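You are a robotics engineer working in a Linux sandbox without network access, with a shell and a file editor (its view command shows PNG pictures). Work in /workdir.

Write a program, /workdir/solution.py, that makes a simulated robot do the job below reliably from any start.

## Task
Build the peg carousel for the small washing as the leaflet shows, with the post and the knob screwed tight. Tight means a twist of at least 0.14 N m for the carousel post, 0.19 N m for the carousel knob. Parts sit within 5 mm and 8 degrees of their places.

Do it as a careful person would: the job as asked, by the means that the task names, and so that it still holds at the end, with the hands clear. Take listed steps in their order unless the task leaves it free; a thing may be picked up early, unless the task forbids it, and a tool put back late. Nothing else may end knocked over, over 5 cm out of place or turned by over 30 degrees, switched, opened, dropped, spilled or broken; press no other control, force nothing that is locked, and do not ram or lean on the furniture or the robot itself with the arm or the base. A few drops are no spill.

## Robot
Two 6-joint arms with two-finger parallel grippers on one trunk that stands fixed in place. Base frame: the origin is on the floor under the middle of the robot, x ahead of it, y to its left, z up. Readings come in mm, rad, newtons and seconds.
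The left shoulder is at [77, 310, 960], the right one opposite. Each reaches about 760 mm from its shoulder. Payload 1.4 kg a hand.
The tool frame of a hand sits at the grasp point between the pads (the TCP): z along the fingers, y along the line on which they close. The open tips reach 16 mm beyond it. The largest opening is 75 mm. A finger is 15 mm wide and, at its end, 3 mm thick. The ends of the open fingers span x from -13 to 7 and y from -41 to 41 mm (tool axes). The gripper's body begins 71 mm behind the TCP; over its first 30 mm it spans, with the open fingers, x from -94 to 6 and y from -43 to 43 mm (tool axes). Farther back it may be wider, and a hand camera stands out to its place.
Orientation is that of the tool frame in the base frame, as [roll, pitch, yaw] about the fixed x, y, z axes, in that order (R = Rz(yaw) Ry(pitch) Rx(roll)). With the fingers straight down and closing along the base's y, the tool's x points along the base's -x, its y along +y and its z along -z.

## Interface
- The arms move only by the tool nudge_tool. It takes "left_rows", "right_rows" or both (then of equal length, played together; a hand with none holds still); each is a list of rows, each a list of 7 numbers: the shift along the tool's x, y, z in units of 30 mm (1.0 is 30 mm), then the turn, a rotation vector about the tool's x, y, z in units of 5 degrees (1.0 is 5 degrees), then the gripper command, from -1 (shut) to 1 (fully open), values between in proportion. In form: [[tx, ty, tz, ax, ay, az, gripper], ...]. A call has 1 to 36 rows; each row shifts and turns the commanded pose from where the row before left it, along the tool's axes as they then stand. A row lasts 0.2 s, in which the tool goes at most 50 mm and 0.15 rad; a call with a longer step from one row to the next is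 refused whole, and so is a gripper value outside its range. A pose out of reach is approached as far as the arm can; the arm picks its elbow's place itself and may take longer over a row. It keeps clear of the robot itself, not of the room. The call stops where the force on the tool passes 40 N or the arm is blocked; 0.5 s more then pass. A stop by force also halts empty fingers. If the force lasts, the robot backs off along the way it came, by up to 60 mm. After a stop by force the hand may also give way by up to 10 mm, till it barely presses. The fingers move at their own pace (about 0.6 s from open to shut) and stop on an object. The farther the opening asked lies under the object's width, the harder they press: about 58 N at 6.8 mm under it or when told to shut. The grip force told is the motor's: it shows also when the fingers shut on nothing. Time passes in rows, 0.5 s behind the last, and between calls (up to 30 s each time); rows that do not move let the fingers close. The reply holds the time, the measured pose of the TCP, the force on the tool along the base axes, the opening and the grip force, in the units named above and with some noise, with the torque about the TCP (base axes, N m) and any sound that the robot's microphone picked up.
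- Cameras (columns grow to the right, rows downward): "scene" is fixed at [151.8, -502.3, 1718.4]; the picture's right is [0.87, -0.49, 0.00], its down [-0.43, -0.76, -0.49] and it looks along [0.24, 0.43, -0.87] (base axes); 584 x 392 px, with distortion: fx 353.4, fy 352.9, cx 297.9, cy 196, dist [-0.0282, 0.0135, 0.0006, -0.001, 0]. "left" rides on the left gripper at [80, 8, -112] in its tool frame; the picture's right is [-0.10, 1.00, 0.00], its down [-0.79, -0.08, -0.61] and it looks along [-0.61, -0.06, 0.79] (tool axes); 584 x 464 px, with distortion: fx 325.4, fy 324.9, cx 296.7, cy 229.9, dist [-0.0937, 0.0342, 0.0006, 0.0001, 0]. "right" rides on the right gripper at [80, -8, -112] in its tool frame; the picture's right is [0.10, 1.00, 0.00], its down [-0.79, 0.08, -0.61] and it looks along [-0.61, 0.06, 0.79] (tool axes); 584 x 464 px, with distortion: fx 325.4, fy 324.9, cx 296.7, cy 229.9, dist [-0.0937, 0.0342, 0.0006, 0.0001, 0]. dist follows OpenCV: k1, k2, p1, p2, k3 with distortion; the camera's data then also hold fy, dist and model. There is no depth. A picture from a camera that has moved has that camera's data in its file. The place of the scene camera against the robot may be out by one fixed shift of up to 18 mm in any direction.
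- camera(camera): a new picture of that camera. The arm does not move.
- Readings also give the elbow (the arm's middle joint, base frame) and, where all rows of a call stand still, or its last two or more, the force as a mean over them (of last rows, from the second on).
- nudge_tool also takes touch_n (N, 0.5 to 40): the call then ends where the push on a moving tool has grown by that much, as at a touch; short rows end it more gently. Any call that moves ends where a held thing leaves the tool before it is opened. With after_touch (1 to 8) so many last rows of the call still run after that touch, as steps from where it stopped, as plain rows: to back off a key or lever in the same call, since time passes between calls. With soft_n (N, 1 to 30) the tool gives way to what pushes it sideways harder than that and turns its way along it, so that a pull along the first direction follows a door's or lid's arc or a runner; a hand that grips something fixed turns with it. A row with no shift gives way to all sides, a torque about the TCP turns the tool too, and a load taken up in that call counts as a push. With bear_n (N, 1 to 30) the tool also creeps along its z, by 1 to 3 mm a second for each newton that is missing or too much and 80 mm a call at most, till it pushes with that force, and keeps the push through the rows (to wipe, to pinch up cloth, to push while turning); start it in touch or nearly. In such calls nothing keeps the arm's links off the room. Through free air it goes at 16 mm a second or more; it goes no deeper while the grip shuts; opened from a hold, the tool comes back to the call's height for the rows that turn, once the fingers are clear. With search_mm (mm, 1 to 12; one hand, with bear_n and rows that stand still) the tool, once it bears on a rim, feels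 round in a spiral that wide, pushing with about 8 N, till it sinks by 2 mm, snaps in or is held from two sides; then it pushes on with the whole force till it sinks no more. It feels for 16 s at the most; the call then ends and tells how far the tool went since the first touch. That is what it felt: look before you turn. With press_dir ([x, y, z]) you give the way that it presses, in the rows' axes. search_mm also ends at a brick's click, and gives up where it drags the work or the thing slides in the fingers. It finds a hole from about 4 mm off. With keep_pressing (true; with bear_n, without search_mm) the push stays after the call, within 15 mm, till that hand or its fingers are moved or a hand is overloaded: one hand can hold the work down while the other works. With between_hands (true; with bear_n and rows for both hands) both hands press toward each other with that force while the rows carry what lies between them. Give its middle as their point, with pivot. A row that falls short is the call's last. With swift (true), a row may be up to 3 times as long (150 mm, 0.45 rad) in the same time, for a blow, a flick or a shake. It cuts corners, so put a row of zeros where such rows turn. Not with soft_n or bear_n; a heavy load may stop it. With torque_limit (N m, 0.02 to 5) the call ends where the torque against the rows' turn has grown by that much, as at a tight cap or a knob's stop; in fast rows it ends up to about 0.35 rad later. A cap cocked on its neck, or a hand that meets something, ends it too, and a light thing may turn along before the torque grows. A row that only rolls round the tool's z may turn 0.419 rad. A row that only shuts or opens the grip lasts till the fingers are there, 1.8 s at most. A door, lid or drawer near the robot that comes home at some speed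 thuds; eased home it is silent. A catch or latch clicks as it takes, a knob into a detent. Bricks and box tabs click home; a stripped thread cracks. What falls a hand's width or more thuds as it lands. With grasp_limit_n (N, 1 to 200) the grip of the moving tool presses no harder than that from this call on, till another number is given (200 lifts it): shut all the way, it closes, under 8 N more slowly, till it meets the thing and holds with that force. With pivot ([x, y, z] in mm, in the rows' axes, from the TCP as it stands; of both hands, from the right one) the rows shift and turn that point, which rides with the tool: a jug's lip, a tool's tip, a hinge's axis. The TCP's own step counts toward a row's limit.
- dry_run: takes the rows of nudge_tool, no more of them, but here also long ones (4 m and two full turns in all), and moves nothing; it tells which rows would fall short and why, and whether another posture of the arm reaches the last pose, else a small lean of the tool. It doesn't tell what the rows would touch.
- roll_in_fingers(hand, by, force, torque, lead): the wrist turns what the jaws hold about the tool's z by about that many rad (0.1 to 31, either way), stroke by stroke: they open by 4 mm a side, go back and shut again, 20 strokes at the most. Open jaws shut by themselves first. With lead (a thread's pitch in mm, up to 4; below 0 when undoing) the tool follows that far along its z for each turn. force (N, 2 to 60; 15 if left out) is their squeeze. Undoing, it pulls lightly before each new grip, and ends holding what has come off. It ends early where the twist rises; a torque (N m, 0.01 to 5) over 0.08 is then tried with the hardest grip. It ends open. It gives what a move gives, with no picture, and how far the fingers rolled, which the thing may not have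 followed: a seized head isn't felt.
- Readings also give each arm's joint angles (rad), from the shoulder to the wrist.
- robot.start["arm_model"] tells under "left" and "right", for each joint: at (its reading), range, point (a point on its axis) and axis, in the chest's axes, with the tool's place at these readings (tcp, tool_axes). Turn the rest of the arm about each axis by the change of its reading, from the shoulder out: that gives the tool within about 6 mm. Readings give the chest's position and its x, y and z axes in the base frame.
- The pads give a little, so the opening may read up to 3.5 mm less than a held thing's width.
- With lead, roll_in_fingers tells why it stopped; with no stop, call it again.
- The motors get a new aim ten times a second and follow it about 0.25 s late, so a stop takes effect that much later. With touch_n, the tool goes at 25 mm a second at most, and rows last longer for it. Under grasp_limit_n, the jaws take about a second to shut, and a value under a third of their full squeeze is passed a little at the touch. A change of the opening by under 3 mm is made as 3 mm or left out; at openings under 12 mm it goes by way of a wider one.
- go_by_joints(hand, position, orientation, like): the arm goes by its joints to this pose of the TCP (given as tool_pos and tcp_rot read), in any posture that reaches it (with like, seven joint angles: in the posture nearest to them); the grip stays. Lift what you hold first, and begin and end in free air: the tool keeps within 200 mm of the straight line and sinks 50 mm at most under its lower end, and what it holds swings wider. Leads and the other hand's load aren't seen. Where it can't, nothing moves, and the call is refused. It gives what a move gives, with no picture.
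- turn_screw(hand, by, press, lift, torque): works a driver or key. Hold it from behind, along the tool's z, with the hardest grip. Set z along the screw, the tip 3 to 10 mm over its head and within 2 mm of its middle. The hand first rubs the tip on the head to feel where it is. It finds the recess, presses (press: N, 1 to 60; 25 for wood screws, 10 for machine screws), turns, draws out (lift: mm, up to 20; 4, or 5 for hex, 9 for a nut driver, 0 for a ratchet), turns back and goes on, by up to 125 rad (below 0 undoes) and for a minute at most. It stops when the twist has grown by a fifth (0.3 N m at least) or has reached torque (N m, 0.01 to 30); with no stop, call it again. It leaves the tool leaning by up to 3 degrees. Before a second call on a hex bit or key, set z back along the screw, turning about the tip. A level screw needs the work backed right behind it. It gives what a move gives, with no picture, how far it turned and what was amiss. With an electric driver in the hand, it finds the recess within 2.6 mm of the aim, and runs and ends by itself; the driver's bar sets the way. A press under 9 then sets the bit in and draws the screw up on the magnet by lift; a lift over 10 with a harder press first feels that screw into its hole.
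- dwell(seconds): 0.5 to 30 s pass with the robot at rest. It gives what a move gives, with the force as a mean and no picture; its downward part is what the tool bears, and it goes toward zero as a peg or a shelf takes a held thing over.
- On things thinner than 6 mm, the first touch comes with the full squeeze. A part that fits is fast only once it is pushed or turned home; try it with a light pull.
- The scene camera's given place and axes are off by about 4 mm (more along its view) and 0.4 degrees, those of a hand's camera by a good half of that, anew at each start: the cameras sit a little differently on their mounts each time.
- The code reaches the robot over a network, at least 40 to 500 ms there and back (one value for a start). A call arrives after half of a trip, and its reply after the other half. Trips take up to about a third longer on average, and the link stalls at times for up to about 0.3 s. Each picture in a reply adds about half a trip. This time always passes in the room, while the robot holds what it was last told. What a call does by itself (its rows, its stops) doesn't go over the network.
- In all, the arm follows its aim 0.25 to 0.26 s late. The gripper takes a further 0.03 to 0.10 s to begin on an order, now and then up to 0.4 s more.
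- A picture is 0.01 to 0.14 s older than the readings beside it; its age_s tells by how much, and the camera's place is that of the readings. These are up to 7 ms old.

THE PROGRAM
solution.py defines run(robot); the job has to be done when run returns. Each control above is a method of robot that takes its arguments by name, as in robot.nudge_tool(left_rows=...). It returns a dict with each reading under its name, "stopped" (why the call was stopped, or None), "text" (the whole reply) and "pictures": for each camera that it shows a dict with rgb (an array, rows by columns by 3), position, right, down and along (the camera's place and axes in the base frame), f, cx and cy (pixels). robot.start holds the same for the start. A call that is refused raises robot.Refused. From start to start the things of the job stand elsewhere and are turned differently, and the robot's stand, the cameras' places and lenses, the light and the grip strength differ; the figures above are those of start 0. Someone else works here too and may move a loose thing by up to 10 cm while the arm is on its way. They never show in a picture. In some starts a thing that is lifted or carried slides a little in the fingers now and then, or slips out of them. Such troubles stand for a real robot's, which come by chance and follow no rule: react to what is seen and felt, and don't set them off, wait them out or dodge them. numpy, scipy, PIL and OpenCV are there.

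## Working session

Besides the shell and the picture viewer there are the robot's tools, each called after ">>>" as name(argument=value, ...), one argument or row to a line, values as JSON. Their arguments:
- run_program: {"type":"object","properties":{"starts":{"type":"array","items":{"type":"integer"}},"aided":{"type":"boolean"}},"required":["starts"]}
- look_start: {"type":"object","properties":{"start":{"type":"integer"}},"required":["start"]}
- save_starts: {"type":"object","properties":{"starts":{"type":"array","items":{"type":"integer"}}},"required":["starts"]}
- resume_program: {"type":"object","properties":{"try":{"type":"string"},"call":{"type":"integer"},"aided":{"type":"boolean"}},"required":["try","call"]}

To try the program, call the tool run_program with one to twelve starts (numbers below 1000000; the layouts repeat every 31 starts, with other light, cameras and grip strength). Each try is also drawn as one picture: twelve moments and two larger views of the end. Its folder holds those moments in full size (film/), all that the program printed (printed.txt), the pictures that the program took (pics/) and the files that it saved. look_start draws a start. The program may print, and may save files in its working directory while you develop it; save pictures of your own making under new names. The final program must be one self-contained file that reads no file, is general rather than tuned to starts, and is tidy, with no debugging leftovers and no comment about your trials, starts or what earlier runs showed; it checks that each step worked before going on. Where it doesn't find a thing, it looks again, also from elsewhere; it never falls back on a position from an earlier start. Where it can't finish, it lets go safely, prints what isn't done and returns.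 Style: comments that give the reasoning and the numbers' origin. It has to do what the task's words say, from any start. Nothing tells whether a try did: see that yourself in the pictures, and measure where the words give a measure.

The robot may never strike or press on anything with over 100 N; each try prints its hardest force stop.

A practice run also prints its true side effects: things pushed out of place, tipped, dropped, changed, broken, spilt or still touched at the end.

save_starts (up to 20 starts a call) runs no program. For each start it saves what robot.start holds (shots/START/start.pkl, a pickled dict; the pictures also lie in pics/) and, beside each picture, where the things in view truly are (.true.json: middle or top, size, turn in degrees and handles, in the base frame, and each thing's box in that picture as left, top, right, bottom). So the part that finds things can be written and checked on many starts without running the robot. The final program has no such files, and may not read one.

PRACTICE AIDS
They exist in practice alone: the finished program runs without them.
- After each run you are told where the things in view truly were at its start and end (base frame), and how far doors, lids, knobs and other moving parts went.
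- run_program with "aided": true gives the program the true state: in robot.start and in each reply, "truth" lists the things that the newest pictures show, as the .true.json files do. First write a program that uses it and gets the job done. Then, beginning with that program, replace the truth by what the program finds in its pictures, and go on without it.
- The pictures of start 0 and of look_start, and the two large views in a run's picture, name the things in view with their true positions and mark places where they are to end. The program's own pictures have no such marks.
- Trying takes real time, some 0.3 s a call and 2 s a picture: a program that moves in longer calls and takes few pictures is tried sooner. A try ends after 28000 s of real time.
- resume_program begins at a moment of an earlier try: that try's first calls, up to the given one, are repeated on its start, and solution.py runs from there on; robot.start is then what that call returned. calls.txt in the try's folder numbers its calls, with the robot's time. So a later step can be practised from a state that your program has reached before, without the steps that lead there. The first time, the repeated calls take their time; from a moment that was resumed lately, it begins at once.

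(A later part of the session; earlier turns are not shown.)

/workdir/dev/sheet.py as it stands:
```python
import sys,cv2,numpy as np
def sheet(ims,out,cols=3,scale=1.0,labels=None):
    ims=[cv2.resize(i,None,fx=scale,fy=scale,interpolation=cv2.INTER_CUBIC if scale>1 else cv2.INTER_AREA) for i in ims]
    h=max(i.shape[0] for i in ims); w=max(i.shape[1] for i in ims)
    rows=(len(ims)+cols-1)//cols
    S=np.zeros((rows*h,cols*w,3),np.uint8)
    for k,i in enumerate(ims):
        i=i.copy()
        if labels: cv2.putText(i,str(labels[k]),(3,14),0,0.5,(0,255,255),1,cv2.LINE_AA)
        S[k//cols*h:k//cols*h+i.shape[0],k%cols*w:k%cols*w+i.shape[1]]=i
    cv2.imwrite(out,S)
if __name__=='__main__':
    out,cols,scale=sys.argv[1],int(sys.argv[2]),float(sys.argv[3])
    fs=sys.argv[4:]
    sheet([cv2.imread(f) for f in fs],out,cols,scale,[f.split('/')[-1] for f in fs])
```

```bash
cd /workdir/dev; cat src/h_job.py
```

```text
# ----------------------------------------------------------------------------------- the job

ORDER = ("dish", "post", "hub", "arm", "disc", "knob", "peg")
SCREWED = {"post": 0.14, "knob": 0.19}  # N m, from the task
# For each part: what it sits on, and how high on that; the screwed ones as they sit before they are turned.
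STACK = {"dish": ("foot", 20), "post": ("foot", 30), "hub": ("post", 150), "disc": ("hub", 38), "knob": ("post", 208)}


class Builder(Mover):
    """The steps of the leaflet."""
    # Spots that cover the table as far as the hands reach, with the middle of each hand's half first.
    SPOTS = {"left": [(370, 490), (500, 490), (280, 490), (400, 620), (400, 360), (460, 220), (560, 350), (540, 630), (300, 200)],
             "right": [(370, -110), (480, 20), (280, -110), (520, -130), (380, -240), (480, 180), (300, 20), (520, -260)]}

    def __init__(self, robot):
        super().__init__(robot)
        self.done = set()  # the foot once it is placed, and the screwed parts once they are tight
        self.turned = dict.fromkeys(SCREWED, 0)

    # Finding

    def missing(self):
        counts = {**KIT, **dict.fromkeys(TRAYS, 1)}
        return [kind for kind, count in counts.items() if len(self.world.all(kind, doubted=False)) < count]

    def scan(self, hand, spot, distance, least_share, heading):
        """Looks at a spot and searches the picture for all that is missing; tells where it isn't sure."""
        try:
            if abs(hand.other.tool()[1, 3] - spot[1]) < 330:
                self.make_way(hand)
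            self.watch(hand, np.array([*spot[:2], TRAY_Z + 15]), distance, 0, heading)
        except NoWay:
            return []
        picture = self.rig.shoot(hand)
        self.world.see(picture, hand.side, self.rig.openings(), most=30)
        finder = Finder(self.world, picture, hand.side, self.rig.openings(), least_share)
        finder.find_all()
        note("missing", self.missing(), np.array(finder.hints).round())
        return finder.hints

    def explore(self, hand, kinds, spots, least_share=0.8):
        """Views these spots, and from nearer whatever they hint at, till none of kinds is missing."""
        followed = []
        for spot in spots:
            distance = 280
            while spot is not None and set(kinds) & set(self.missing()):
                ahead = least_share > 0.7 and distance == 280  # the first views show the parts' long sides
                hints = self.scan(hand, spot, distance, least_share, 0 if ahead else None)
                hints = [p for p in hints if np.linalg.norm(p - BASES[hand.side]) < 650
                         and all(np.linalg.norm(p - q) > 60 for q in followed)]
                spot, distance = next(iter(hints), None), 210
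                followed += hints[:1]

    def survey(self):
        """The hands keep over the post's height till it is found, as all other parts are low."""
        world, left, right = self.world, self.hands["left"], self.hands["right"]
        self.explore(right, ("dish", "hub", "disc", "peg", "post", "foot"), self.SPOTS["right"])
        if world.one("post"):
            world.charted = TABLE_Z + 80
            self.fence()
        if world.one("foot"):  # seen by both hands, it ties their errors together
            self.scan(left, world.one("foot").T[:3, 3], 260, 0.8, 0)
        self.explore(left, ("arm", "knob", "foot"), self.SPOTS["left"])
        for hand in (left, right):
            self.explore(hand, self.missing(), self.SPOTS[hand.side], 0.5)
        if not all(world.one(kind) for kind in ("foot", "post", "peg tray")):
            raise Trouble("not found: " + ", ".join(self.missing()))
        self.fence()
        world.charted = TABLE_Z

    def fence(self):
        """The leaflet stands behind the foot, beyond the trays; a wall along their far edges keeps the hands off it."""
        world = self.world
        far = max(apply(t.T, t.shape.corners)[:, 0].max() for t in world.things if t.kind in (*TRAYS, "foot"))
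        T = at(far + 5, world.one("foot").T[1, 3] if world.one("foot") else 200, TABLE_Z)
        world.reset(world.one("leaflet") or world.add("leaflet", T, np.zeros((6, 6))), T, np.zeros((6, 6)))

    def search(self):
        """Finds again what was moved or dropped: round where it was last, then all over the table."""
        world = self.world
        for thing in [t for t in world.things if t.doubted]:
            spot = thing.T[:3, 3]
            nearer = sorted(self.hands.values(), key=lambda h: np.linalg.norm(spot - BASES[h.side]))
            for hand, turned in ((nearer[0], 0), (nearer[0], 50), (nearer[0], -50), (nearer[1], 0)):
                if thing in world.things and thing.doubted:
                    hints = self.scan(hand, spot, 270, 0.7, bearing(spot - BASES[hand.side]) + turned)
                    self.explore(hand, [thing.kind], hints[:1], 0.6)
            for hand in nearer:
                self.explore(hand, [thing.kind], self.SPOTS[hand.side], 0.5)
        for thing in [t for t in world.things if t.doubted]:
            thing.doubted = False  # a part that was seen to go in and is nowhere else counts as in
            if not thing.fitted:
                world.remove(thing)

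    def view_free(self, point, distance, pitch):
        """Yields a free hand each time it has got to a new view of a point."""
        hands = sorted((h for h in self.hands.values() if not h.held), key=lambda h: np.linalg.norm(point - h.tool()[:3, 3]))
        for turned, hand in itertools.product((0, 55, -55), hands):
            try:
                self.watch(hand, point, distance, pitch, bearing(point - BASES[hand.side]) + turned)
            except NoWay:
                continue
            yield hand

    def locate(self):
        """Makes sure of where the carousel stands and how it is turned."""
        for hand in self.view_free(self.world.one("dish").T[:3, 3] + 110 * UP, 290, 20):
            if self.world.relocate(self.rig.shoot(hand), hand.side, self.rig.openings()):
                return
        raise Trouble("the carousel can't be made out")

    def confirm(self, thing):
        """Makes sure that a part has stayed in its seat; if no view shows it there, it is searched for."""
        views = self.view_free(apply(thing.T, thing.shape.middle), 210, 35)
        while not thing.sight and (hand := next(views, None)):
            self.rig.look([hand], thing, *self.world.carousel()[:2])
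        if not thing.sight:
            thing.doubted = True
            self.search()
            if thing not in self.world.things:
                raise Trouble(f"the {thing.kind} has come off")

    # The foot

    def place_foot(self):
        """The arms are short, so the foot is slid to where both hands reach all that has to go on it."""
        self.search()
        world, foot = self.world, self.world.one("foot")
        if foot is None:
            raise Trouble("the foot can't be found")
        room = [(t.shape, inv(t.T)) for t in world.things if t is not foot]

        def effort(T):
            total = 0
            for kind, z in (("dish", 20), ("post", 30), ("hub", 174), ("disc", 212), ("knob", 232), ("arm", 178), ("peg", 162)):
                out = {"arm": 31 - TENON_X, "peg": 31 - TENON_X + EYE_X}.get(kind, 0)
                seats = [T @ at(z=z, yaw=yaw) @ at(out) for yaw in range(0, 360, 20)]
                costs = [[c.min() for _, _, c in self.costs(hand, world.all(kind), seats)] for hand in self.hands.values()]
                costs = np.minimum(np.min(costs, 0), [150 if t.lies() else 1000 for t in world.all(kind)])
                total += costs.max(initial=0) + costs.sum() / 6
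            return total + 0.03 * apart(T, foot.T)

        def way_clear(T):
            rim = foot.shape.skin[foot.shape.skin[:, 2] < 20][::3]
            points = np.concatenate([apply(P, rim) for P in between(foot.T, T)])
            return all(shape.distance(apply(back, points)).min() > 4 for shape, back in room)

        places = [T for T in self.free_places(foot, [at(yaw=yaw_of(foot.T))], 20) if T[2, 3] == TABLE_Z and way_clear(T)]
        efforts = [effort(T) for T in places + [foot.T]]
        goal = (places + [foot.T])[np.argmin(efforts)]
        note("foot", foot.T[:2, 3], goal[:2, 3], min(efforts), efforts[-1], len(places))
        if apart(goal, foot.T) > 15:
            self.drag_foot(goal)
        self.done.add("foot")

    def drag_foot(self, goal):
        """Slides the foot by its stud. It takes about 12 N, at which the soft arm trails by some 50 mm."""
        world, foot = self.world, self.world.one("foot")
        plan = self.plan([foot], [Target(world, None, goal)])
        if plan is None:
            raise Trouble("no hand can slide the foot")
        hand, _, grasp, _ = plan
        self.grip(hand, foot, grasp)
        aim = world.place(foot)
        for _ in range(6):
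            rest = (goal[:3, 3] - world.place(foot)[:3, 3]) * [1, 1, 0]
            if np.linalg.norm(rest) < 8 or not hand.holds():
                break
            aim = moved(aim, rest)
            hand.slide(raised(aim, 10) @ grasp.T, 10)

        def here():
            return at(*world.place(foot)[:2, 3], TABLE_Z, yaw_of(world.place(foot)))

        for _ in range(2):  # takes the pull off, so that the hand doesn't spring on when it opens
            hand.slide(here() @ grasp.T, 10)
        world.reset(foot, here(), spread([3, 3, 0.05], [0.03, 0.03, 0.01]))
        self.let_go(hand)
        self.rig.look([hand], foot)
        foot.doubted = not foot.sight
        if foot.doubted or apart(foot.T, goal) > 20:
            raise Trouble("the foot didn't get to its place")

    # Mounting

    def targets(self, kind):
        """The free places for a kind of part, with the hub spun by each angle that it may be."""
        world, spins, toll = self.world, (0,), 30
        if kind == "arm":
            places = [(world.one("hub"), T @ at(-TENON_X, 0, 4)) for T in SOCKETS]
            spins = range(-170, 181, 10) if world.all("arm", fitted=True) else spins
        elif kind == "peg":  # should the knob clamp the hub, a spin the other way would undo the screws
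            places = [(arm, at(EYE_X, 0, -16, yaw)) for arm in world.all("arm") for yaw in (0, 180)]
            spins, toll = range(-180, 1, 10), 60
        else:
            places = [(world.one(STACK[kind][0]), at(z=STACK[kind][1], yaw=yaw)) for yaw in range(0, 360, 15)]
        targets = []
        for parent, T in places:
            gap = min((apart(parent.T @ T, t.T) for t in world.all(kind, fitted=True)), default=50)
            if gap > 20:  # arms side by side leave room at the other sockets for a hand that comes level
                targets += [Target(world, parent, T, a, (toll + abs(a) / 5) * (a != 0) + 10 * (kind == "arm" and gap > 110))
                            for a in spins]
        return targets

    def choices(self, kind):
        """The loose parts to choose from, in groups. A lying arm goes in as early as it can, while there is room."""
        loose = self.world.all(kind, fitted=False)

        def covers(upper, lower):
            points = np.concatenate([apply(raised(lower.T, z), lower.shape.skin) for z in (6, 14, 22, 30)])
            return upper is not lower and upper.shape.distance(apply(inv(upper.T), points)).min() < 3

        lying = [t for t in loose if t.lies()]
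        free = [t for t in lying if not any(covers(upper, t) for upper in loose)]
        above = [t for t in loose if t not in lying and any(covers(t, lower) for lower in lying)]
        standing = [t for t in loose if t not in lying]
        return [group for group in ([free] if self.world.all("arm", fitted=True) else []) + [above, standing, free, lying] if group]

    def fetch(self, kind):
        """Takes a part that can then be brought to a free place, spinning the hub or re-laying the part if need be."""
        for _ in range(8):
            self.search()
            targets = self.targets(kind)
            for things in self.choices(kind):
                plan = self.plan(things, targets) or self.plan_relay(things, targets)
                if plan:
                    break
            else:
                raise Trouble(f"no {kind} is to be found where a hand can take it")
            hand, thing, grasp, target = plan
            if target.spin:
                self.spin(target.spin)
                continue
            self.take(hand, thing, grasp)
            if target.parent:
                return hand
            self.set_down(hand, target.T)
        raise Trouble(f"the {kind} can't be brought within reach")

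    def plan_relay(self, things, targets):
        """A plan that lays a part down at a free place, from where a hand can then bring it to one of targets."""
        for thing in things:
            rest = at(z=-self.world.floor(thing.T[:3, 3])) @ at(*-thing.T[:2, 3]) @ thing.T
            if not thing.lies() and thing.kind in ("peg", "post"):
                continue  # they would topple
            rest = RESTS["arm"][2][0] if thing.kind == "arm" and not thing.lies() else rest
            yaws = range(0, 360, 30) if thing.kind in ("arm", "peg", "post") else (0,)
            ghosts = [Thing(thing.kind, T, None) for T in self.free_places(thing, [at(yaw=a) @ rest for a in yaws], 45)]
            if not ghosts:
                continue
            hands, extra = self.hands.values(), np.array([[target.cost] for target in targets])
            second = np.min([[(c + extra).min() for _, _, c in self.costs(h, ghosts, [t.T for t in targets])] for h in hands], 0)
            first = np.min([next(self.costs(h, [thing], [g.T for g in ghosts]))[2].min(1) for h in hands], 0)
            for k in np.argsort(first + second)[:40]:
                if first[k] + second[k] < np.inf and self.plan([ghosts[k]], targets, ignore=[thing]):
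                    plan = self.plan([thing], [Target(self.world, None, ghosts[k].T)])
                    if plan:
                        note("relay", ghosts[k].T[:3, 3])
                        return plan
        return None

    def best_target(self, hand):
        """The easiest free place for the part as it now sits in the fingers."""
        thing, drop = hand.held, HEIGHTS[hand.held.kind][1]
        local, options = cached(hand_balls, round(hand.width + 16)), []
        for target in self.targets(thing.kind):
            T = target.T @ inv(thing.T)
            poses = [raised(T, 3), raised(T, 3) @ BACK, raised(T, drop)]
            if thing.kind in SCREWED:  # a place from which the thread can be started is better
                target.cost += min(strain(hand, [target.T @ at(yaw=-45) @ inv(thing.T)]), 50)
            options.append((strain(hand, poses, 0.025) + target.cost + 50 * (target.spin != 0) + self.whim(), poses, target))
        for cost, poses, target in sorted(options, key=lambda o: o[0]):
            room = Room(hand, (), (), target.spin)
            if cost < np.inf and all(room.clearance(hand.joints(T), local) > 0 for T in poses):
                return target
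        raise NoWay(f"the {thing.kind} sits so in the fingers that it can't be brought in")

    def mount(self, kind):
        world = self.world
        hand = next((h for h in self.hands.values() if h.held), None) or self.fetch(kind)
        thing, target = hand.held, self.best_target(hand)
        for _ in range(3):
            if target.spin:
                self.spin(target.spin)
                target = self.best_target(hand)
        if target.spin:
            raise NoWay(f"no place for the {kind} comes within reach")
        parent, seat, insertion = target.parent, target.seat, Insertion(self, hand, target)
        insertion.run()
        if kind in SCREWED:
            with contextlib.suppress(NoWay):
                self.park(hand.other)  # the turn needs the room
                insertion.eyes = [hand]
            self.start_thread(hand, parent.T @ raised(seat, -1.5))
        pivot = adjoint(at(TENON_X, 0, 11) if kind == "arm" else np.eye(4))
        play = spread([0.5, 0.5, 0.5], [1, 2, 2] if kind in YAW_SIGMA else [1, 1, 0.01])
        # An arm hangs down as far as its tenon's play allows.
        droop = at(TENON_X + 7) @ turn(y=3.5) @ at(-TENON_X - 7) if kind == "arm" else np.eye(4)
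        world.seat(thing, parent, seat @ droop, pivot @ play @ pivot.T)
        thing.fitted = True
        self.let_go(hand)
        world.shaken(0.3, 2)
        world.rocked([parent] if kind == "peg" else world.all("arm") if kind == "disc" else [])
        self.rig.look(insertion.eyes, thing, *insertion.guides)
        note("after", thing.sight, to_step(inv(parent.T @ seat) @ thing.T) / [1, 1, 1, DEG, DEG, DEG])
        self.confirm(thing)

    # Screwing

    def start_thread(self, hand, T):
        """Turns the held part on as far as the wrist goes, so that it can't topple when it is let go."""
        room, local = Room(hand), cached(hand_balls, round(hand.width + 16))
        poses = (T @ at(yaw=-angle) @ inv(hand.held.T) for angle in range(0, 121, 4))
        poses = list(itertools.takewhile(lambda P: strain(hand, (P, P @ BACK)) < np.inf and all(
            room.clearance(hand.joints(Q), local) > 0 for Q in (P, P @ BACK)), poses))
        note("start thread", 4 * len(poses))
        if len(poses) > 3:
            hand.glide(poses + poses[-1:], torque_limit=0.12)

    def plan_strokes(self, thing):
        """The hand, pitch and headings (falling, as a screw is tightened) of the longest clear stroke."""
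        best = (0,)
        centre, local = at(*thing.T[:3, 3]), cached(hand_balls, ROUND_GRIPS[thing.kind][0] + 14)
        for hand, pitch in itertools.product(self.hands.values(), range(0, 51, 5)):
            room = Room(hand, [thing], ())
            headings = bearing(centre[:3, 3] - BASES[hand.side]) + np.arange(90, -91, -6)

            def free(heading):
                T = centre @ round_grip(thing.kind, heading, pitch)
                return strain(hand, (T, raised(T, 4), raised(T, -7))) < np.inf and room.clearance(hand.joints(T), local) > 0.5

            for usable, run in itertools.groupby(headings, free):
                run = list(run)
                if usable and len(run) - pitch / 10 > best[0]:
                    best = (len(run) - pitch / 10, hand, pitch, run)
        if best[0] < 2:
            raise Trouble(f"no hand can turn the {thing.kind}")
        return best[1:]

    def screw(self, kind):
        """Runs the part down in long strokes till the twist rises, then proves the twist in a slow one."""
        world, thing = self.world, self.world.one(kind)
        guides = [t for t in world.carousel()[1:] if t.kind in UNMISTAKABLE]
        hand, pitch, headings = self.plan_strokes(thing)
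        note("strokes", hand.side, pitch, headings[0], headings[-1])
        width, middle = ROUND_GRIPS[kind][0], headings[len(headings) // 2]

        def grasp(heading, press=0):
            return at(*thing.T[:3, 3] - press * UP) @ round_grip(kind, heading, pitch)

        def heading():
            return middle + wrap(bearing(np.cross(hand.tool()[:3, 1], UP)) - middle)

        def stroke(end, step, press=0, **options):
            end = np.clip(end, headings[-1], headings[0])
            return hand.glide([grasp(h, press) for h in np.linspace(heading(), end, 2 + int(abs(end - heading()) / step))], **options)

        def look():
            self.rig.look([hand], *guides, thing)
            if not any(guide.sight for guide in guides):
                raise Trouble("the carousel isn't where it was")

        self.make_way(hand)
        hand.travel(raised(grasp(middle), 22), 75)
        look()
        self.confirm(thing)
        hand.asked = width + 16
        hand.arrive(grasp(middle))
        snug, proofs = False, 0
        while self.turned[kind] < 9 * 360 and proofs < 4:
            stroke(middle + 15 if snug else headings[0], 7)
            hand.set_opening(0)
            if abs(hand.reading("opening") - width + 1) > 3.2:
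                raise Trouble(f"the fingers missed the {kind}")
            start, tight = heading(), False
            if snug:
                # Pressing keeps the foot from turning along. The robot stops on the twist beyond its joints' friction,
                # and so slowly it neither overshoots nor springs back by enough to undo the thread.
                snug, proofs = False, proofs + 1
                hand.glide([grasp(start, 2 + proofs)] * 2)
                tight = stroke(start - 29, 0.85, 2 + proofs, torque_limit=SCREWED[kind] + 0.06)
            else:
                snug = stroke(headings[-1], 4.5, torque_limit=0.12)
            angle = start - heading()
            self.turned[kind] += angle
            note("stroke", self.turned[kind], bool(snug), tight, hand.reading("ft_torque"), hand.reading("contact_force"))
            hand.set_opening(width + 16)
            hand.settle()
            if tight and "torque" in tight:
                self.done.add(kind)
                hand.slide(hand.tool() @ BACK)
                world.shaken(3, 5)
                return self.locate()
            world.loosen([thing], spread([0.05, 0.05, 0.4], 0.01), motion=at(z=-angle / 360 * (self.turned[kind] < 5 * 360)))
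            world.shaken(4 if snug or proofs else 1.5, 3)
            look()
            note("height", thing.T[:3, 3])
        raise Trouble(f"the {kind} doesn't get tight")

    # The whole

    def recover(self, give_back):
        """After a trouble: notes what was dropped, frees the hands and, if so told, puts back what they hold."""
        world = self.world
        for hand in self.hands.values():
            thing = hand.held
            if thing:
                self.rig.look([hand])
                if not hand.holds() or thing.sight is False and thing.kind == "dish":
                    T = world.place(thing)
                    world.reset(thing, at(*T[:2, 3], world.floor(T[:3, 3]), yaw_of(T)), spread([5, 5, 0.5], [1, 1, 5]))
                    thing.doubted, thing = True, None
            if thing is None and hand.asked < 10:
                hand.set_opening(hand.reading("opening") + 16)
            if Room(hand, (), ()).clearance(world.joints[hand.side], hand.outline()) < 4:
                T = raised(hand.tool(), HEIGHTS[thing.kind][1]) if thing else hand.tool() @ BACK
                if hand.reaches(T):
                    hand.slide(T, 6)
        if world.all("dish", fitted=True):
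            with contextlib.suppress(Trouble):
                self.locate()
        for hand in self.hands.values():
            if hand.held and give_back:
                self.set_down(hand, hand.home)

    def next_step(self):
        """The name and the doing of the first step of the leaflet that isn't done."""
        if "foot" not in self.done:
            return "placing the foot", self.place_foot
        for kind in ORDER:
            if len(self.world.all(kind, fitted=True)) < KIT[kind]:
                return f"fitting the {kind}", lambda: self.mount(kind)
            if kind in SCREWED and kind not in self.done:
                return f"tightening the {kind}", lambda: self.screw(kind)
        return None

    def build(self):
        self.survey()
        for _ in range(70):  # there are 20 steps
            if not self.next_step():
                return
            name, step = self.next_step()
            note("=====", name)
            try:
                step()
                self.failures = 0
            except Trouble as trouble:
                print(f"{name}: {trouble}")
                note("TROUBLE", trouble)
                self.failures += 1
                if self.failures == 8:
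                    return
                with contextlib.suppress(Trouble):
                    self.recover(give_back=self.failures % 3 == 0 or isinstance(trouble, NoWay))

    def finish(self):
        """Puts down what is still held, takes the hands away and tells what is left to do."""
        for hand in self.hands.values():
            with contextlib.suppress(Trouble):
                if hand.held:
                    self.recover(give_back=True)
        for hand in [*self.hands.values()] * 2:  # one may have to wait for the other
            with contextlib.suppress(Trouble):
                self.park(hand)
        print(f"Not done: {self.next_step()[0]} and all after it." if self.next_step() else "The carousel is built.")


def run(robot):
    builder = Builder(robot)
    try:
        builder.build()
    except (Trouble, robot.Refused) as trouble:
        print(f"Stopped: {trouble}")
    builder.finish()


def note(*words):
    pass
```

```bash
cd /workdir/dev; cat src/d_world.py; cat dl.py
```

```text
# -------------------------------------------------------------------------------- the filter

UNMISTAKABLE = ("foot", "dish", "hub", "disc")  # large, and there is only one of each


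class Thing:
    """A part or a tray. T is its pose in the base frame, or in the tool frame of the hand that holds it."""

    def __init__(self, kind, T, index):
        self.kind, self.shape, self.T, self.index = kind, SHAPES[kind], T, index
        self.holder = None
        self.fitted = False  # it is on the carousel
        self.doubted = False  # it is no longer where T says; it stays an obstacle there till it is found again
        self.sight = None  # what the newest picture showed of it: True, False (it isn't there) or None

    def lies(self):
        return tilt_of(self.T) > 45


class World:
    """An error-state Kalman filter over the poses of all things and the errors of both arms.

    An arm's errors are: an offset of each joint, a shift of its base, the sag of each joint under the
    arm's weight, the seat of its camera, some play in each joint that fades as the arm moves on, and
    the noise of the newest reading.
    """
    OFFSET, SHIFT, SAG, SEAT, PLAY, NOISE = (slice(*s) for s in itertools.pairwise((0, 6, 9, 15, 21, 27, 33)))
    PLAY_SIGMA = np.array([0.1, 0.1, 0.12, 0.15, 0.2, 0.25]) * DEG
    NOISE_SIGMA = np.r_[[0.3] * 3, [0.06 * DEG] * 3]
    # The task gives 2 to 6 degrees at the hand (mostly from the wrist), and 2 mm and 0.25 degrees for a camera.
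    PRIOR = np.r_[np.array([0.7, 1, 1.3, 3, 2.5, 2.5]) * DEG, [9] * 3, 1e-5, 0.003, 0.003, 0.01, 0.01, 0.01,
                  [2.2] * 3, [0.25 * DEG] * 3, PLAY_SIGMA, NOISE_SIGMA]

    def __init__(self, mounts, joints):
        self.mounts, self.joints = mounts, dict(joints)
        self.index = {side: np.arange(33) + 33 * k for k, side in enumerate(BASES)}
        self.errors = {side: np.zeros(33) for side in BASES}
        self.cov = np.diag(np.tile(self.PRIOR, 2) ** 2)
        self.things = []
        self.charted = TABLE_Z + 225  # below this height there may be things not yet found; the post is the tallest

    # The arms

    def fading(self, side, q):
        return np.exp(-np.abs(q - self.joints[side]).sum() / 0.8)

    def bent(self, side, q, torques):
        e = self.errors[side]
        return e[self.OFFSET] + e[self.SAG] * torques + e[self.PLAY] * self.fading(side, q)

    def true_chain(self, side, q):
        """chain() as the arm truly stands when its joints read q."""
        T, points, axes = chain(side, q + self.bent(side, q, weight_torques(*chain(side, q))))
        shift = self.errors[side][self.SHIFT]
        return moved(T, shift), points + shift, axes

    def tool(self, side):
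        return self.true_chain(side, self.joints[side])[0] @ from_step(self.errors[side][self.NOISE])

    def joints_for(self, side, T):
        """What the joints have to read for the tool to be truly at T."""
        true = joints_for(side, moved(T, -self.errors[side][self.SHIFT]))
        torques = weight_torques(*chain(side, true))
        return true - self.bent(side, true - self.bent(side, true, torques), torques)

    def rough_joints(self, side, T):
        e = self.errors[side]
        return joints_for(side, at(*-e[self.SHIFT]) @ T) - e[self.OFFSET]

    def joint_room(self, side, q):
        """The commands end at the joints' read range, and the stops are where the joints truly are."""
        return np.minimum(joint_room(q), joint_room(q + self.errors[side][self.OFFSET] * [0, 0, 0, 1, 1, 1]))

    def follow(self, side, q):
        """Takes a new reading of the joints."""
        for part, keep, sigma in ((self.PLAY, self.fading(side, q), self.PLAY_SIGMA), (self.NOISE, 0, self.NOISE_SIGMA)):
            index = self.index[side][part]
            self.errors[side][part] *= keep
            self.cov[index] *= keep
            self.cov[:, index] *= keep
            self.cov[index, index] += (1 - keep ** 2) * sigma ** 2
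        self.joints[side] = q

    def tool_rates(self, side):
        """The step of the tool, in its own axes, for a change of the state."""
        q = self.joints[side]
        T, points, axes = self.true_chain(side, q)
        back = T[:3, :3].T
        J = np.r_[back @ np.cross(axes, T[:3, 3] - points).T, back @ axes.T]
        rates = np.zeros((6, len(self.cov)))
        rates[:, self.index[side]] = np.c_[J, np.r_[back, np.zeros((3, 3))], J * weight_torques(*chain(side, q)),
                                           np.zeros((6, 6)), J, np.eye(6)]
        return rates

    def mount(self, side):
        return self.mounts[side] @ from_step(self.errors[side][self.SEAT])

    # The things

    def all(self, kind, **state):
        return [t for t in self.things if t.kind == kind and all(getattr(t, k) == v for k, v in state.items())]

    def one(self, kind):
        return next(iter(self.all(kind)), None)

    def place(self, thing):
        return self.tool(thing.holder) @ thing.T if thing.holder else thing.T

    def unit(self, index):
        return np.eye(len(self.cov))[index]

    def place_rates(self, thing):
        rates = self.unit(thing.index)
        return rates + adjoint(inv(thing.T)) @ self.tool_rates(thing.holder) if thing.holder else rates

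    def redefine(self, thing, T, rates, noise, holder=None):
        """Gives a thing a new pose whose error is rates times the state's error, plus noise."""
        row = rates @ self.cov
        own = row @ rates.T + noise
        self.cov[thing.index], self.cov[:, thing.index] = row, row.T
        self.cov[np.ix_(thing.index, thing.index)] = own
        thing.T, thing.holder = T, holder

    def add(self, kind, T, noise):
        thing = Thing(kind, T, np.arange(6) + len(self.cov))
        self.cov = np.pad(self.cov, (0, 6))
        self.things.append(thing)
        self.reset(thing, T, noise)
        return thing

    def remove(self, thing):
        self.cov = np.delete(np.delete(self.cov, thing.index, 0), thing.index, 1)
        self.things.remove(thing)
        for other in self.things:
            other.index = other.index - 6 * (other.index[0] > thing.index[0])

    def floor(self, point, kind=None):
        """The height on which a part at that point would rest. Till the trays are found, all but the foot is on one."""
        trays = self.all("arm tray") + self.all("peg tray")
        over = any((np.abs(apply(inv(tray.T), point)[:2]) < (130, 165)).all() for tray in trays)
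        return TRAY_Z if over or len(trays) < 2 and kind != "foot" else TABLE_Z

    def reset(self, thing, T, noise):
        self.redefine(thing, T, np.zeros((6, len(self.cov))), noise)

    def seat(self, thing, parent, T, noise):
        """The thing now lies at T in its parent's frame."""
        self.redefine(thing, self.place(parent) @ T, adjoint(inv(T)) @ self.place_rates(parent), noise)

    def take(self, thing, side, noise):
        T = inv(self.tool(side)) @ self.place(thing)
        self.redefine(thing, T, self.place_rates(thing) - adjoint(inv(T)) @ self.tool_rates(side), noise, side)

    def leave(self, thing, noise):
        self.redefine(thing, self.place(thing), self.place_rates(thing), noise)

    def loosen(self, things, noise, frame=None, motion=np.eye(4)):
        """The things have moved as one body, by a motion with that noise, both in the given frame."""
        frame = things[0].T if frame is None else frame
        rates = np.zeros((len(self.cov), 6))
        for thing in things:
            thing.T = frame @ motion @ inv(frame) @ thing.T
            rates[thing.index] = adjoint(inv(thing.T) @ frame)
        self.cov += rates @ noise @ rates.T

    def update(self, rates, info, pull):
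        """Takes in a measurement of rates times the state, given by its normal equations."""
        across = self.cov @ rates.T
        gain = across @ np.linalg.inv(np.eye(len(info)) + info @ rates @ across)
        change = gain @ pull
        self.cov -= gain @ info @ across.T
        self.cov = (self.cov + self.cov.T) / 2
        for side in BASES:
            self.errors[side] += change[self.index[side]]
        for thing in self.things:
            thing.T = thing.T @ from_step(change[thing.index])

    def measure(self, rates, values, sigmas):
        info = np.diag(1 / np.square(np.ones(len(rates)) * sigmas))
        self.update(np.array(rates), info, info @ values)

    # Pictures

    def in_camera(self, side, thing):
        """A thing's pose in a hand camera's frame and its rates; the tool frame itself for no thing."""
        mount = self.mount(side)
        if thing is None:
            T, rates = inv(mount), np.zeros((6, len(self.cov)))
        elif thing.holder == side:
            T, rates = inv(mount) @ thing.T, self.unit(thing.index)
        else:
            T = inv(self.tool(side) @ mount) @ self.place(thing)
            rates = self.place_rates(thing) - adjoint(inv(mount @ T)) @ self.tool_rates(side)
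        return T, rates - adjoint(inv(T)) @ self.unit(self.index[side][self.SEAT])

    def bodies(self, side, openings, but=()):
        """All that may hide something from a hand's camera, with the poses in that camera's frame."""
        back = inv(self.tool(side) @ self.mount(side))
        return ([(cached(hand_outline, round(openings[s])), back @ self.tool(s)) for s in BASES]
                + [(t.shape, back @ self.place(t)) for t in self.things if t not in but and t.kind != "leaflet"])

    def fit(self, picture, side, thing, others, extra=0, shape=None):
        T, rates = self.in_camera(side, thing)
        fit = Fit(picture, shape or thing.shape, T, rates @ self.cov @ rates.T + extra, others)
        fit.state_rates = rates
        return fit

    def see(self, picture, side, openings, focus=(), most=8):
        """Fits the things in focus, those held and so many of the largest that a hand camera's picture shows."""
        for thing in self.things:
            thing.sight = None
            if thing.holder:
                self.loosen([thing], spread(0.08, 0.08), np.eye(4))
        if openings[side] > 40:
            fit = self.fit(picture, side, None, [], shape=finger_edges(openings[side]))
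            if fit.quality > 0.55:
                self.accept(fit)
        sizes = {}
        for thing in self.things:
            T = self.in_camera(side, thing)[0]
            points = seen_edges(picture, thing.shape, T, self.bodies(side, openings, [thing]))[0]
            if len(points) >= 12 and np.linalg.norm(T[:3, 3]) < (600 if thing.kind in UNMISTAKABLE else 470):
                sizes[thing] = np.sum(thing.shape.spacing / apply(T, points)[:, 2]) * (thing.kind != "leaflet")
        order = sorted(filter(sizes.get, sizes), key=sizes.get, reverse=True)
        order = order[:most] + [t for t in order[most:] if t in focus or t.holder]
        # Each fit narrows the search for the next, so those that might take a neighbour for themselves come last.
        for thing in sorted(order, key=lambda t: t.kind not in UNMISTAKABLE):
            others = self.bodies(side, openings, [thing])
            fit = self.fit(picture, side, thing, others)
            if fit.count >= 12 and not fit.good() and (thing in focus or thing.holder):
                fit = self.fit_wider(picture, side, thing, others) or fit
            if fit.count >= 12:
                thing.sight = fit.good(0.7 if thing.doubted else 0)
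                if thing.sight:
                    self.accept(fit)
                loose = not thing.holder and not thing.fitted and not (thing.kind == "foot" and self.carousel()[1:])
                if thing.shape.colour and loose and fit.share() > 0.5:
                    thing.doubted = not thing.sight and (thing.doubted or min(fit.quality, fit.colour) < 0.33)
        picture.pose = self.tool(side) @ self.mount(side)

    def carousel(self):
        return self.all("foot") + [t for t in self.things if t.fitted]

    def rotor(self):
        """The parts that turn on the post."""
        return [t for t in self.things if t.fitted and t.kind in ("hub", "arm", "peg")]

    def spun(self, thing, angle):
        """Where a thing would be with the hub turned by that angle."""
        if angle and thing in self.rotor():
            hub = self.one("hub").T
            return hub @ at(yaw=angle) @ inv(hub) @ thing.T
        return self.place(thing)

    def freedoms(self, thing):
        """The ways in which a thing may have moved unseen, the likeliest first: (what moves, frame, noise)."""
        if thing.holder:
            return [([thing], np.eye(4), spread(5, 4))]
        if thing not in self.carousel():
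            return [([thing], at(*thing.T[:3, 3]), spread([7, 7, 0], [0, 0, 7]))]
        slid = [(self.carousel(), self.one("foot").T, spread([mm, mm, 0], 0)) for mm in (7, 18)]
        if thing.kind == "post":  # its two long edges would match any others
            return []
        if thing not in self.rotor():
            return slid
        spun = (self.rotor(), self.one("hub").T, spread(0, [0, 0, 12 if thing.kind == "hub" else 5]))
        if thing.kind == "hub":
            return [spun, *slid]
        return [self.rocking(thing, 3) if thing.kind == "arm" else ([thing], thing.T, spread([1, 1, 5], 3)), spun]

    def rocking(self, arm, degrees):
        pegs = [peg for peg in self.all("peg", fitted=True) if apart(peg.T, arm.T @ at(EYE_X)) < 20]
        return [arm] + pegs, arm.T @ at(TENON_X, 0, 11), spread(degrees / 6, degrees)

    def fit_wider(self, picture, side, thing, others):
        """Looks for a thing as if it had moved in each of the ways that it can; None if it hasn't."""
        for group, frame, noise in self.freedoms(thing):
            A = adjoint(inv(thing.T) @ frame)
            if self.fit(picture, side, thing, others, A @ noise @ A.T).good(0.62):
                self.loosen(group, noise, frame)
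                return self.fit(picture, side, thing, others)
        return None

    def sweep(self, picture, side, openings, things, motions):
        """Of these motions (base frame), the one after which most of the things' cores show their colour."""
        frames = inv(self.tool(side) @ self.mount(side)) @ np.array(motions)
        hands, hits, shown = self.bodies(side, openings, self.things), 0, 0
        for thing in things:
            X = np.concatenate([apply(T @ thing.T, thing.shape.core) for T in frames])
            u, tint, seen = picture.pixels(X), np.zeros(len(X)), np.zeros(len(X))
            index = np.flatnonzero(picture.shows(u) & (X[:, 2] > 20))
            index = index[unhidden(X[index], hands)]
            tint[index], seen[index] = picture.colour_map(thing.shape.colour)[tuple(u[index].round().astype(int).T[::-1])], 1
            hits, shown = hits + tint.reshape(len(frames), -1).sum(1), shown + seen.reshape(len(frames), -1).sum(1)
        lengths = np.array([np.linalg.norm(apply(T, things[0].T[:3, 3]) - things[0].T[:3, 3]) for T in motions])
        return motions[np.argmax(hits / (shown + 8) - lengths / 4000)]  # of equal matches, the nearest

    def relocate(self, picture, side, openings):
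        """Searches a picture for a carousel that was pushed by up to 11 cm or spun; tells whether it showed."""
        dish, arms = self.one("dish"), self.all("arm", fitted=True)

        def arms_show():
            sights = [arm.sight for arm in arms]
            return not arms or sights.count(True) > sights.count(False)

        self.see(picture, side, openings, [dish], 20)
        if not dish.sight:
            shifts = [at(x, y) for x in range(-110, 111, 5) for y in range(-110, 111, 5)]
            self.loosen(self.carousel(), 0 * np.eye(6), np.eye(4), self.sweep(picture, side, openings, [dish], shifts))
            self.shaken(8)
            self.see(picture, side, openings, [dish, *self.rotor()[:1]], 0)
        if dish.sight and not arms_show():
            hub = self.one("hub").T
            spins = [hub @ at(yaw=angle) @ inv(hub) for angle in range(-180, 180, 2)]
            coloured = [t for t in self.rotor() if t.kind != "hub"]
            self.loosen(self.rotor(), 0 * np.eye(6), np.eye(4), self.sweep(picture, side, openings, coloured, spins))
            self.shaken(0, 2)
            self.see(picture, side, openings, [dish, *self.rotor()], 0)
        return dish.sight and arms_show()

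    def shaken(self, mm, degrees=0):
        """The carousel was touched: it may have slid that far, and its hub may have turned that much."""
        self.loosen(self.carousel(), spread([mm, mm, 0], 0), self.one("foot").T)
        if degrees and self.rotor():
            self.loosen(self.rotor(), spread(0, [0, 0, degrees]), self.one("hub").T)

    def rocked(self, arms):
        """These fitted arms may have rocked in their sockets, with their pegs."""
        for arm in arms:
            group, frame, noise = self.rocking(arm, 1.2)
            self.loosen(group, noise, frame)

    def accept(self, fit):
        """Takes in a fit, but with no more weight than the shapes' own accuracy of about 0.15 mm deserves."""
        centre = fit.points.mean(0)
        size = 2 * np.sqrt(((fit.points - centre) ** 2).sum(1).mean())
        ray = centre - inv(fit.guess)[:3, 3]
        floor = spread(0.08, 0.15 / size / DEG)
        # The post's distance would rest on its width alone, which blur and shade change by some percent.
        floor[:3, :3] += np.outer(ray, ray) * (0.06 if fit.shape is SHAPES["post"] else 0.15 / size) ** 2
        A = adjoint(at(*centre))
        damping = np.linalg.inv(np.eye(6) + fit.info @ A @ floor @ A.T)
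        self.update(fit.state_rates, damping @ fit.info, damping @ fit.pull)


CACHE = {}


def cached(function, *arguments):
    key = (function, arguments)
    if key not in CACHE:
        CACHE[key] = function(*arguments)
    return CACHE[key]
"""dev helpers: truth -> things, overlays"""
import pickle, json, time, sys
import numpy as np, cv2
import prog
from prog import *
from sheet import sheet
np.set_printoptions(precision=2,suppress=True,linewidth=170)
KIND={'carousel foot':'foot','drip dish':'dish','carousel hub':'hub','carousel arm':'arm','hanging peg':'peg','clamp disc':'disc','carousel knob':'knob','carousel post':'post'}
def truth_poses(things):
    out=[]
    for t in things:
        k=KIND.get(t['name'])
        if k: out.append((k,at(t['centre'][0],t['centre'][1],t['foot_top_z'][0],t['yaw']),t))
    return out
def seed(world,things,sig=0.5):
    P=truth_poses(things); flat=lambda mm,d:spread([mm,mm,0.05],[0.03,0.03,d])
    for k,T,t in P:
        if k in ('knob','post'): continue
        if t['tilt']>45:
            T=at(*t['centre'],t['yaw'])@turn(x=90)@at(z=-17); world.add(k,T,spread(2,5))
        else: world.add(k,T,flat(sig,0.7))
    hub=world.one('hub').T; tray=world.add('peg tray',hub@at(-68,99),flat(1,0.7))
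    post=world.add('post',tray.T@POST_HOLDER,spread([1.5,1.5,.1],[1,1,.01]))
    arms=[a for a in world.all('arm') if tilt_of(a.T)<5]; far=max(arms,key=lambda a:a.T[0,3])
    world.add('knob',far.T@at(-1.6,49.4),flat(2,.01))
    world.add('arm tray',far.T@inv(ARM_RESTS[-1]),flat(1.5,1))
def overlay(pic,bodies,k=2,hands=2,flip=True):
    im=cv2.resize(pic.rgb[...,::-1],None,fx=k,fy=k,interpolation=cv2.INTER_CUBIC)
    for i,(s,T) in enumerate(bodies):
        if not len(s.points) and not len(s.cones): continue
        p,_=seen_edges(pic,s,T,bodies[:i]+bodies[i+1:] if len(s.corners) else [])
        if len(p):
            for u in (pic.pixels(apply(T,p))+.5)*k-.5: cv2.circle(im,(int(u[0]*16),int(u[1]*16)),10,(0,0,255),-1,cv2.LINE_AA,4)
    return im[::-1,::-1].copy() if flip else im
def read_pose(r,side): return pose(Rotation.from_euler('xyz',r[side+'_tcp_rot']).as_matrix(),r[side+'_tool_pos'])
def shot(s): return pickle.load(open(f'/workdir/shots/{s}/start.pkl','rb'))
def shot_truth(s): return json.load(open(f'/workdir/shots/{s}/pics/000_scene.true.json'))['things']

def loads(p):
    f=open(p,'rb'); out=[]
    while True:
        try: out.append(pickle.load(f))
        except Exception: return out[0] if len(out)==1 and isinstance(out[0],list) else out
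```

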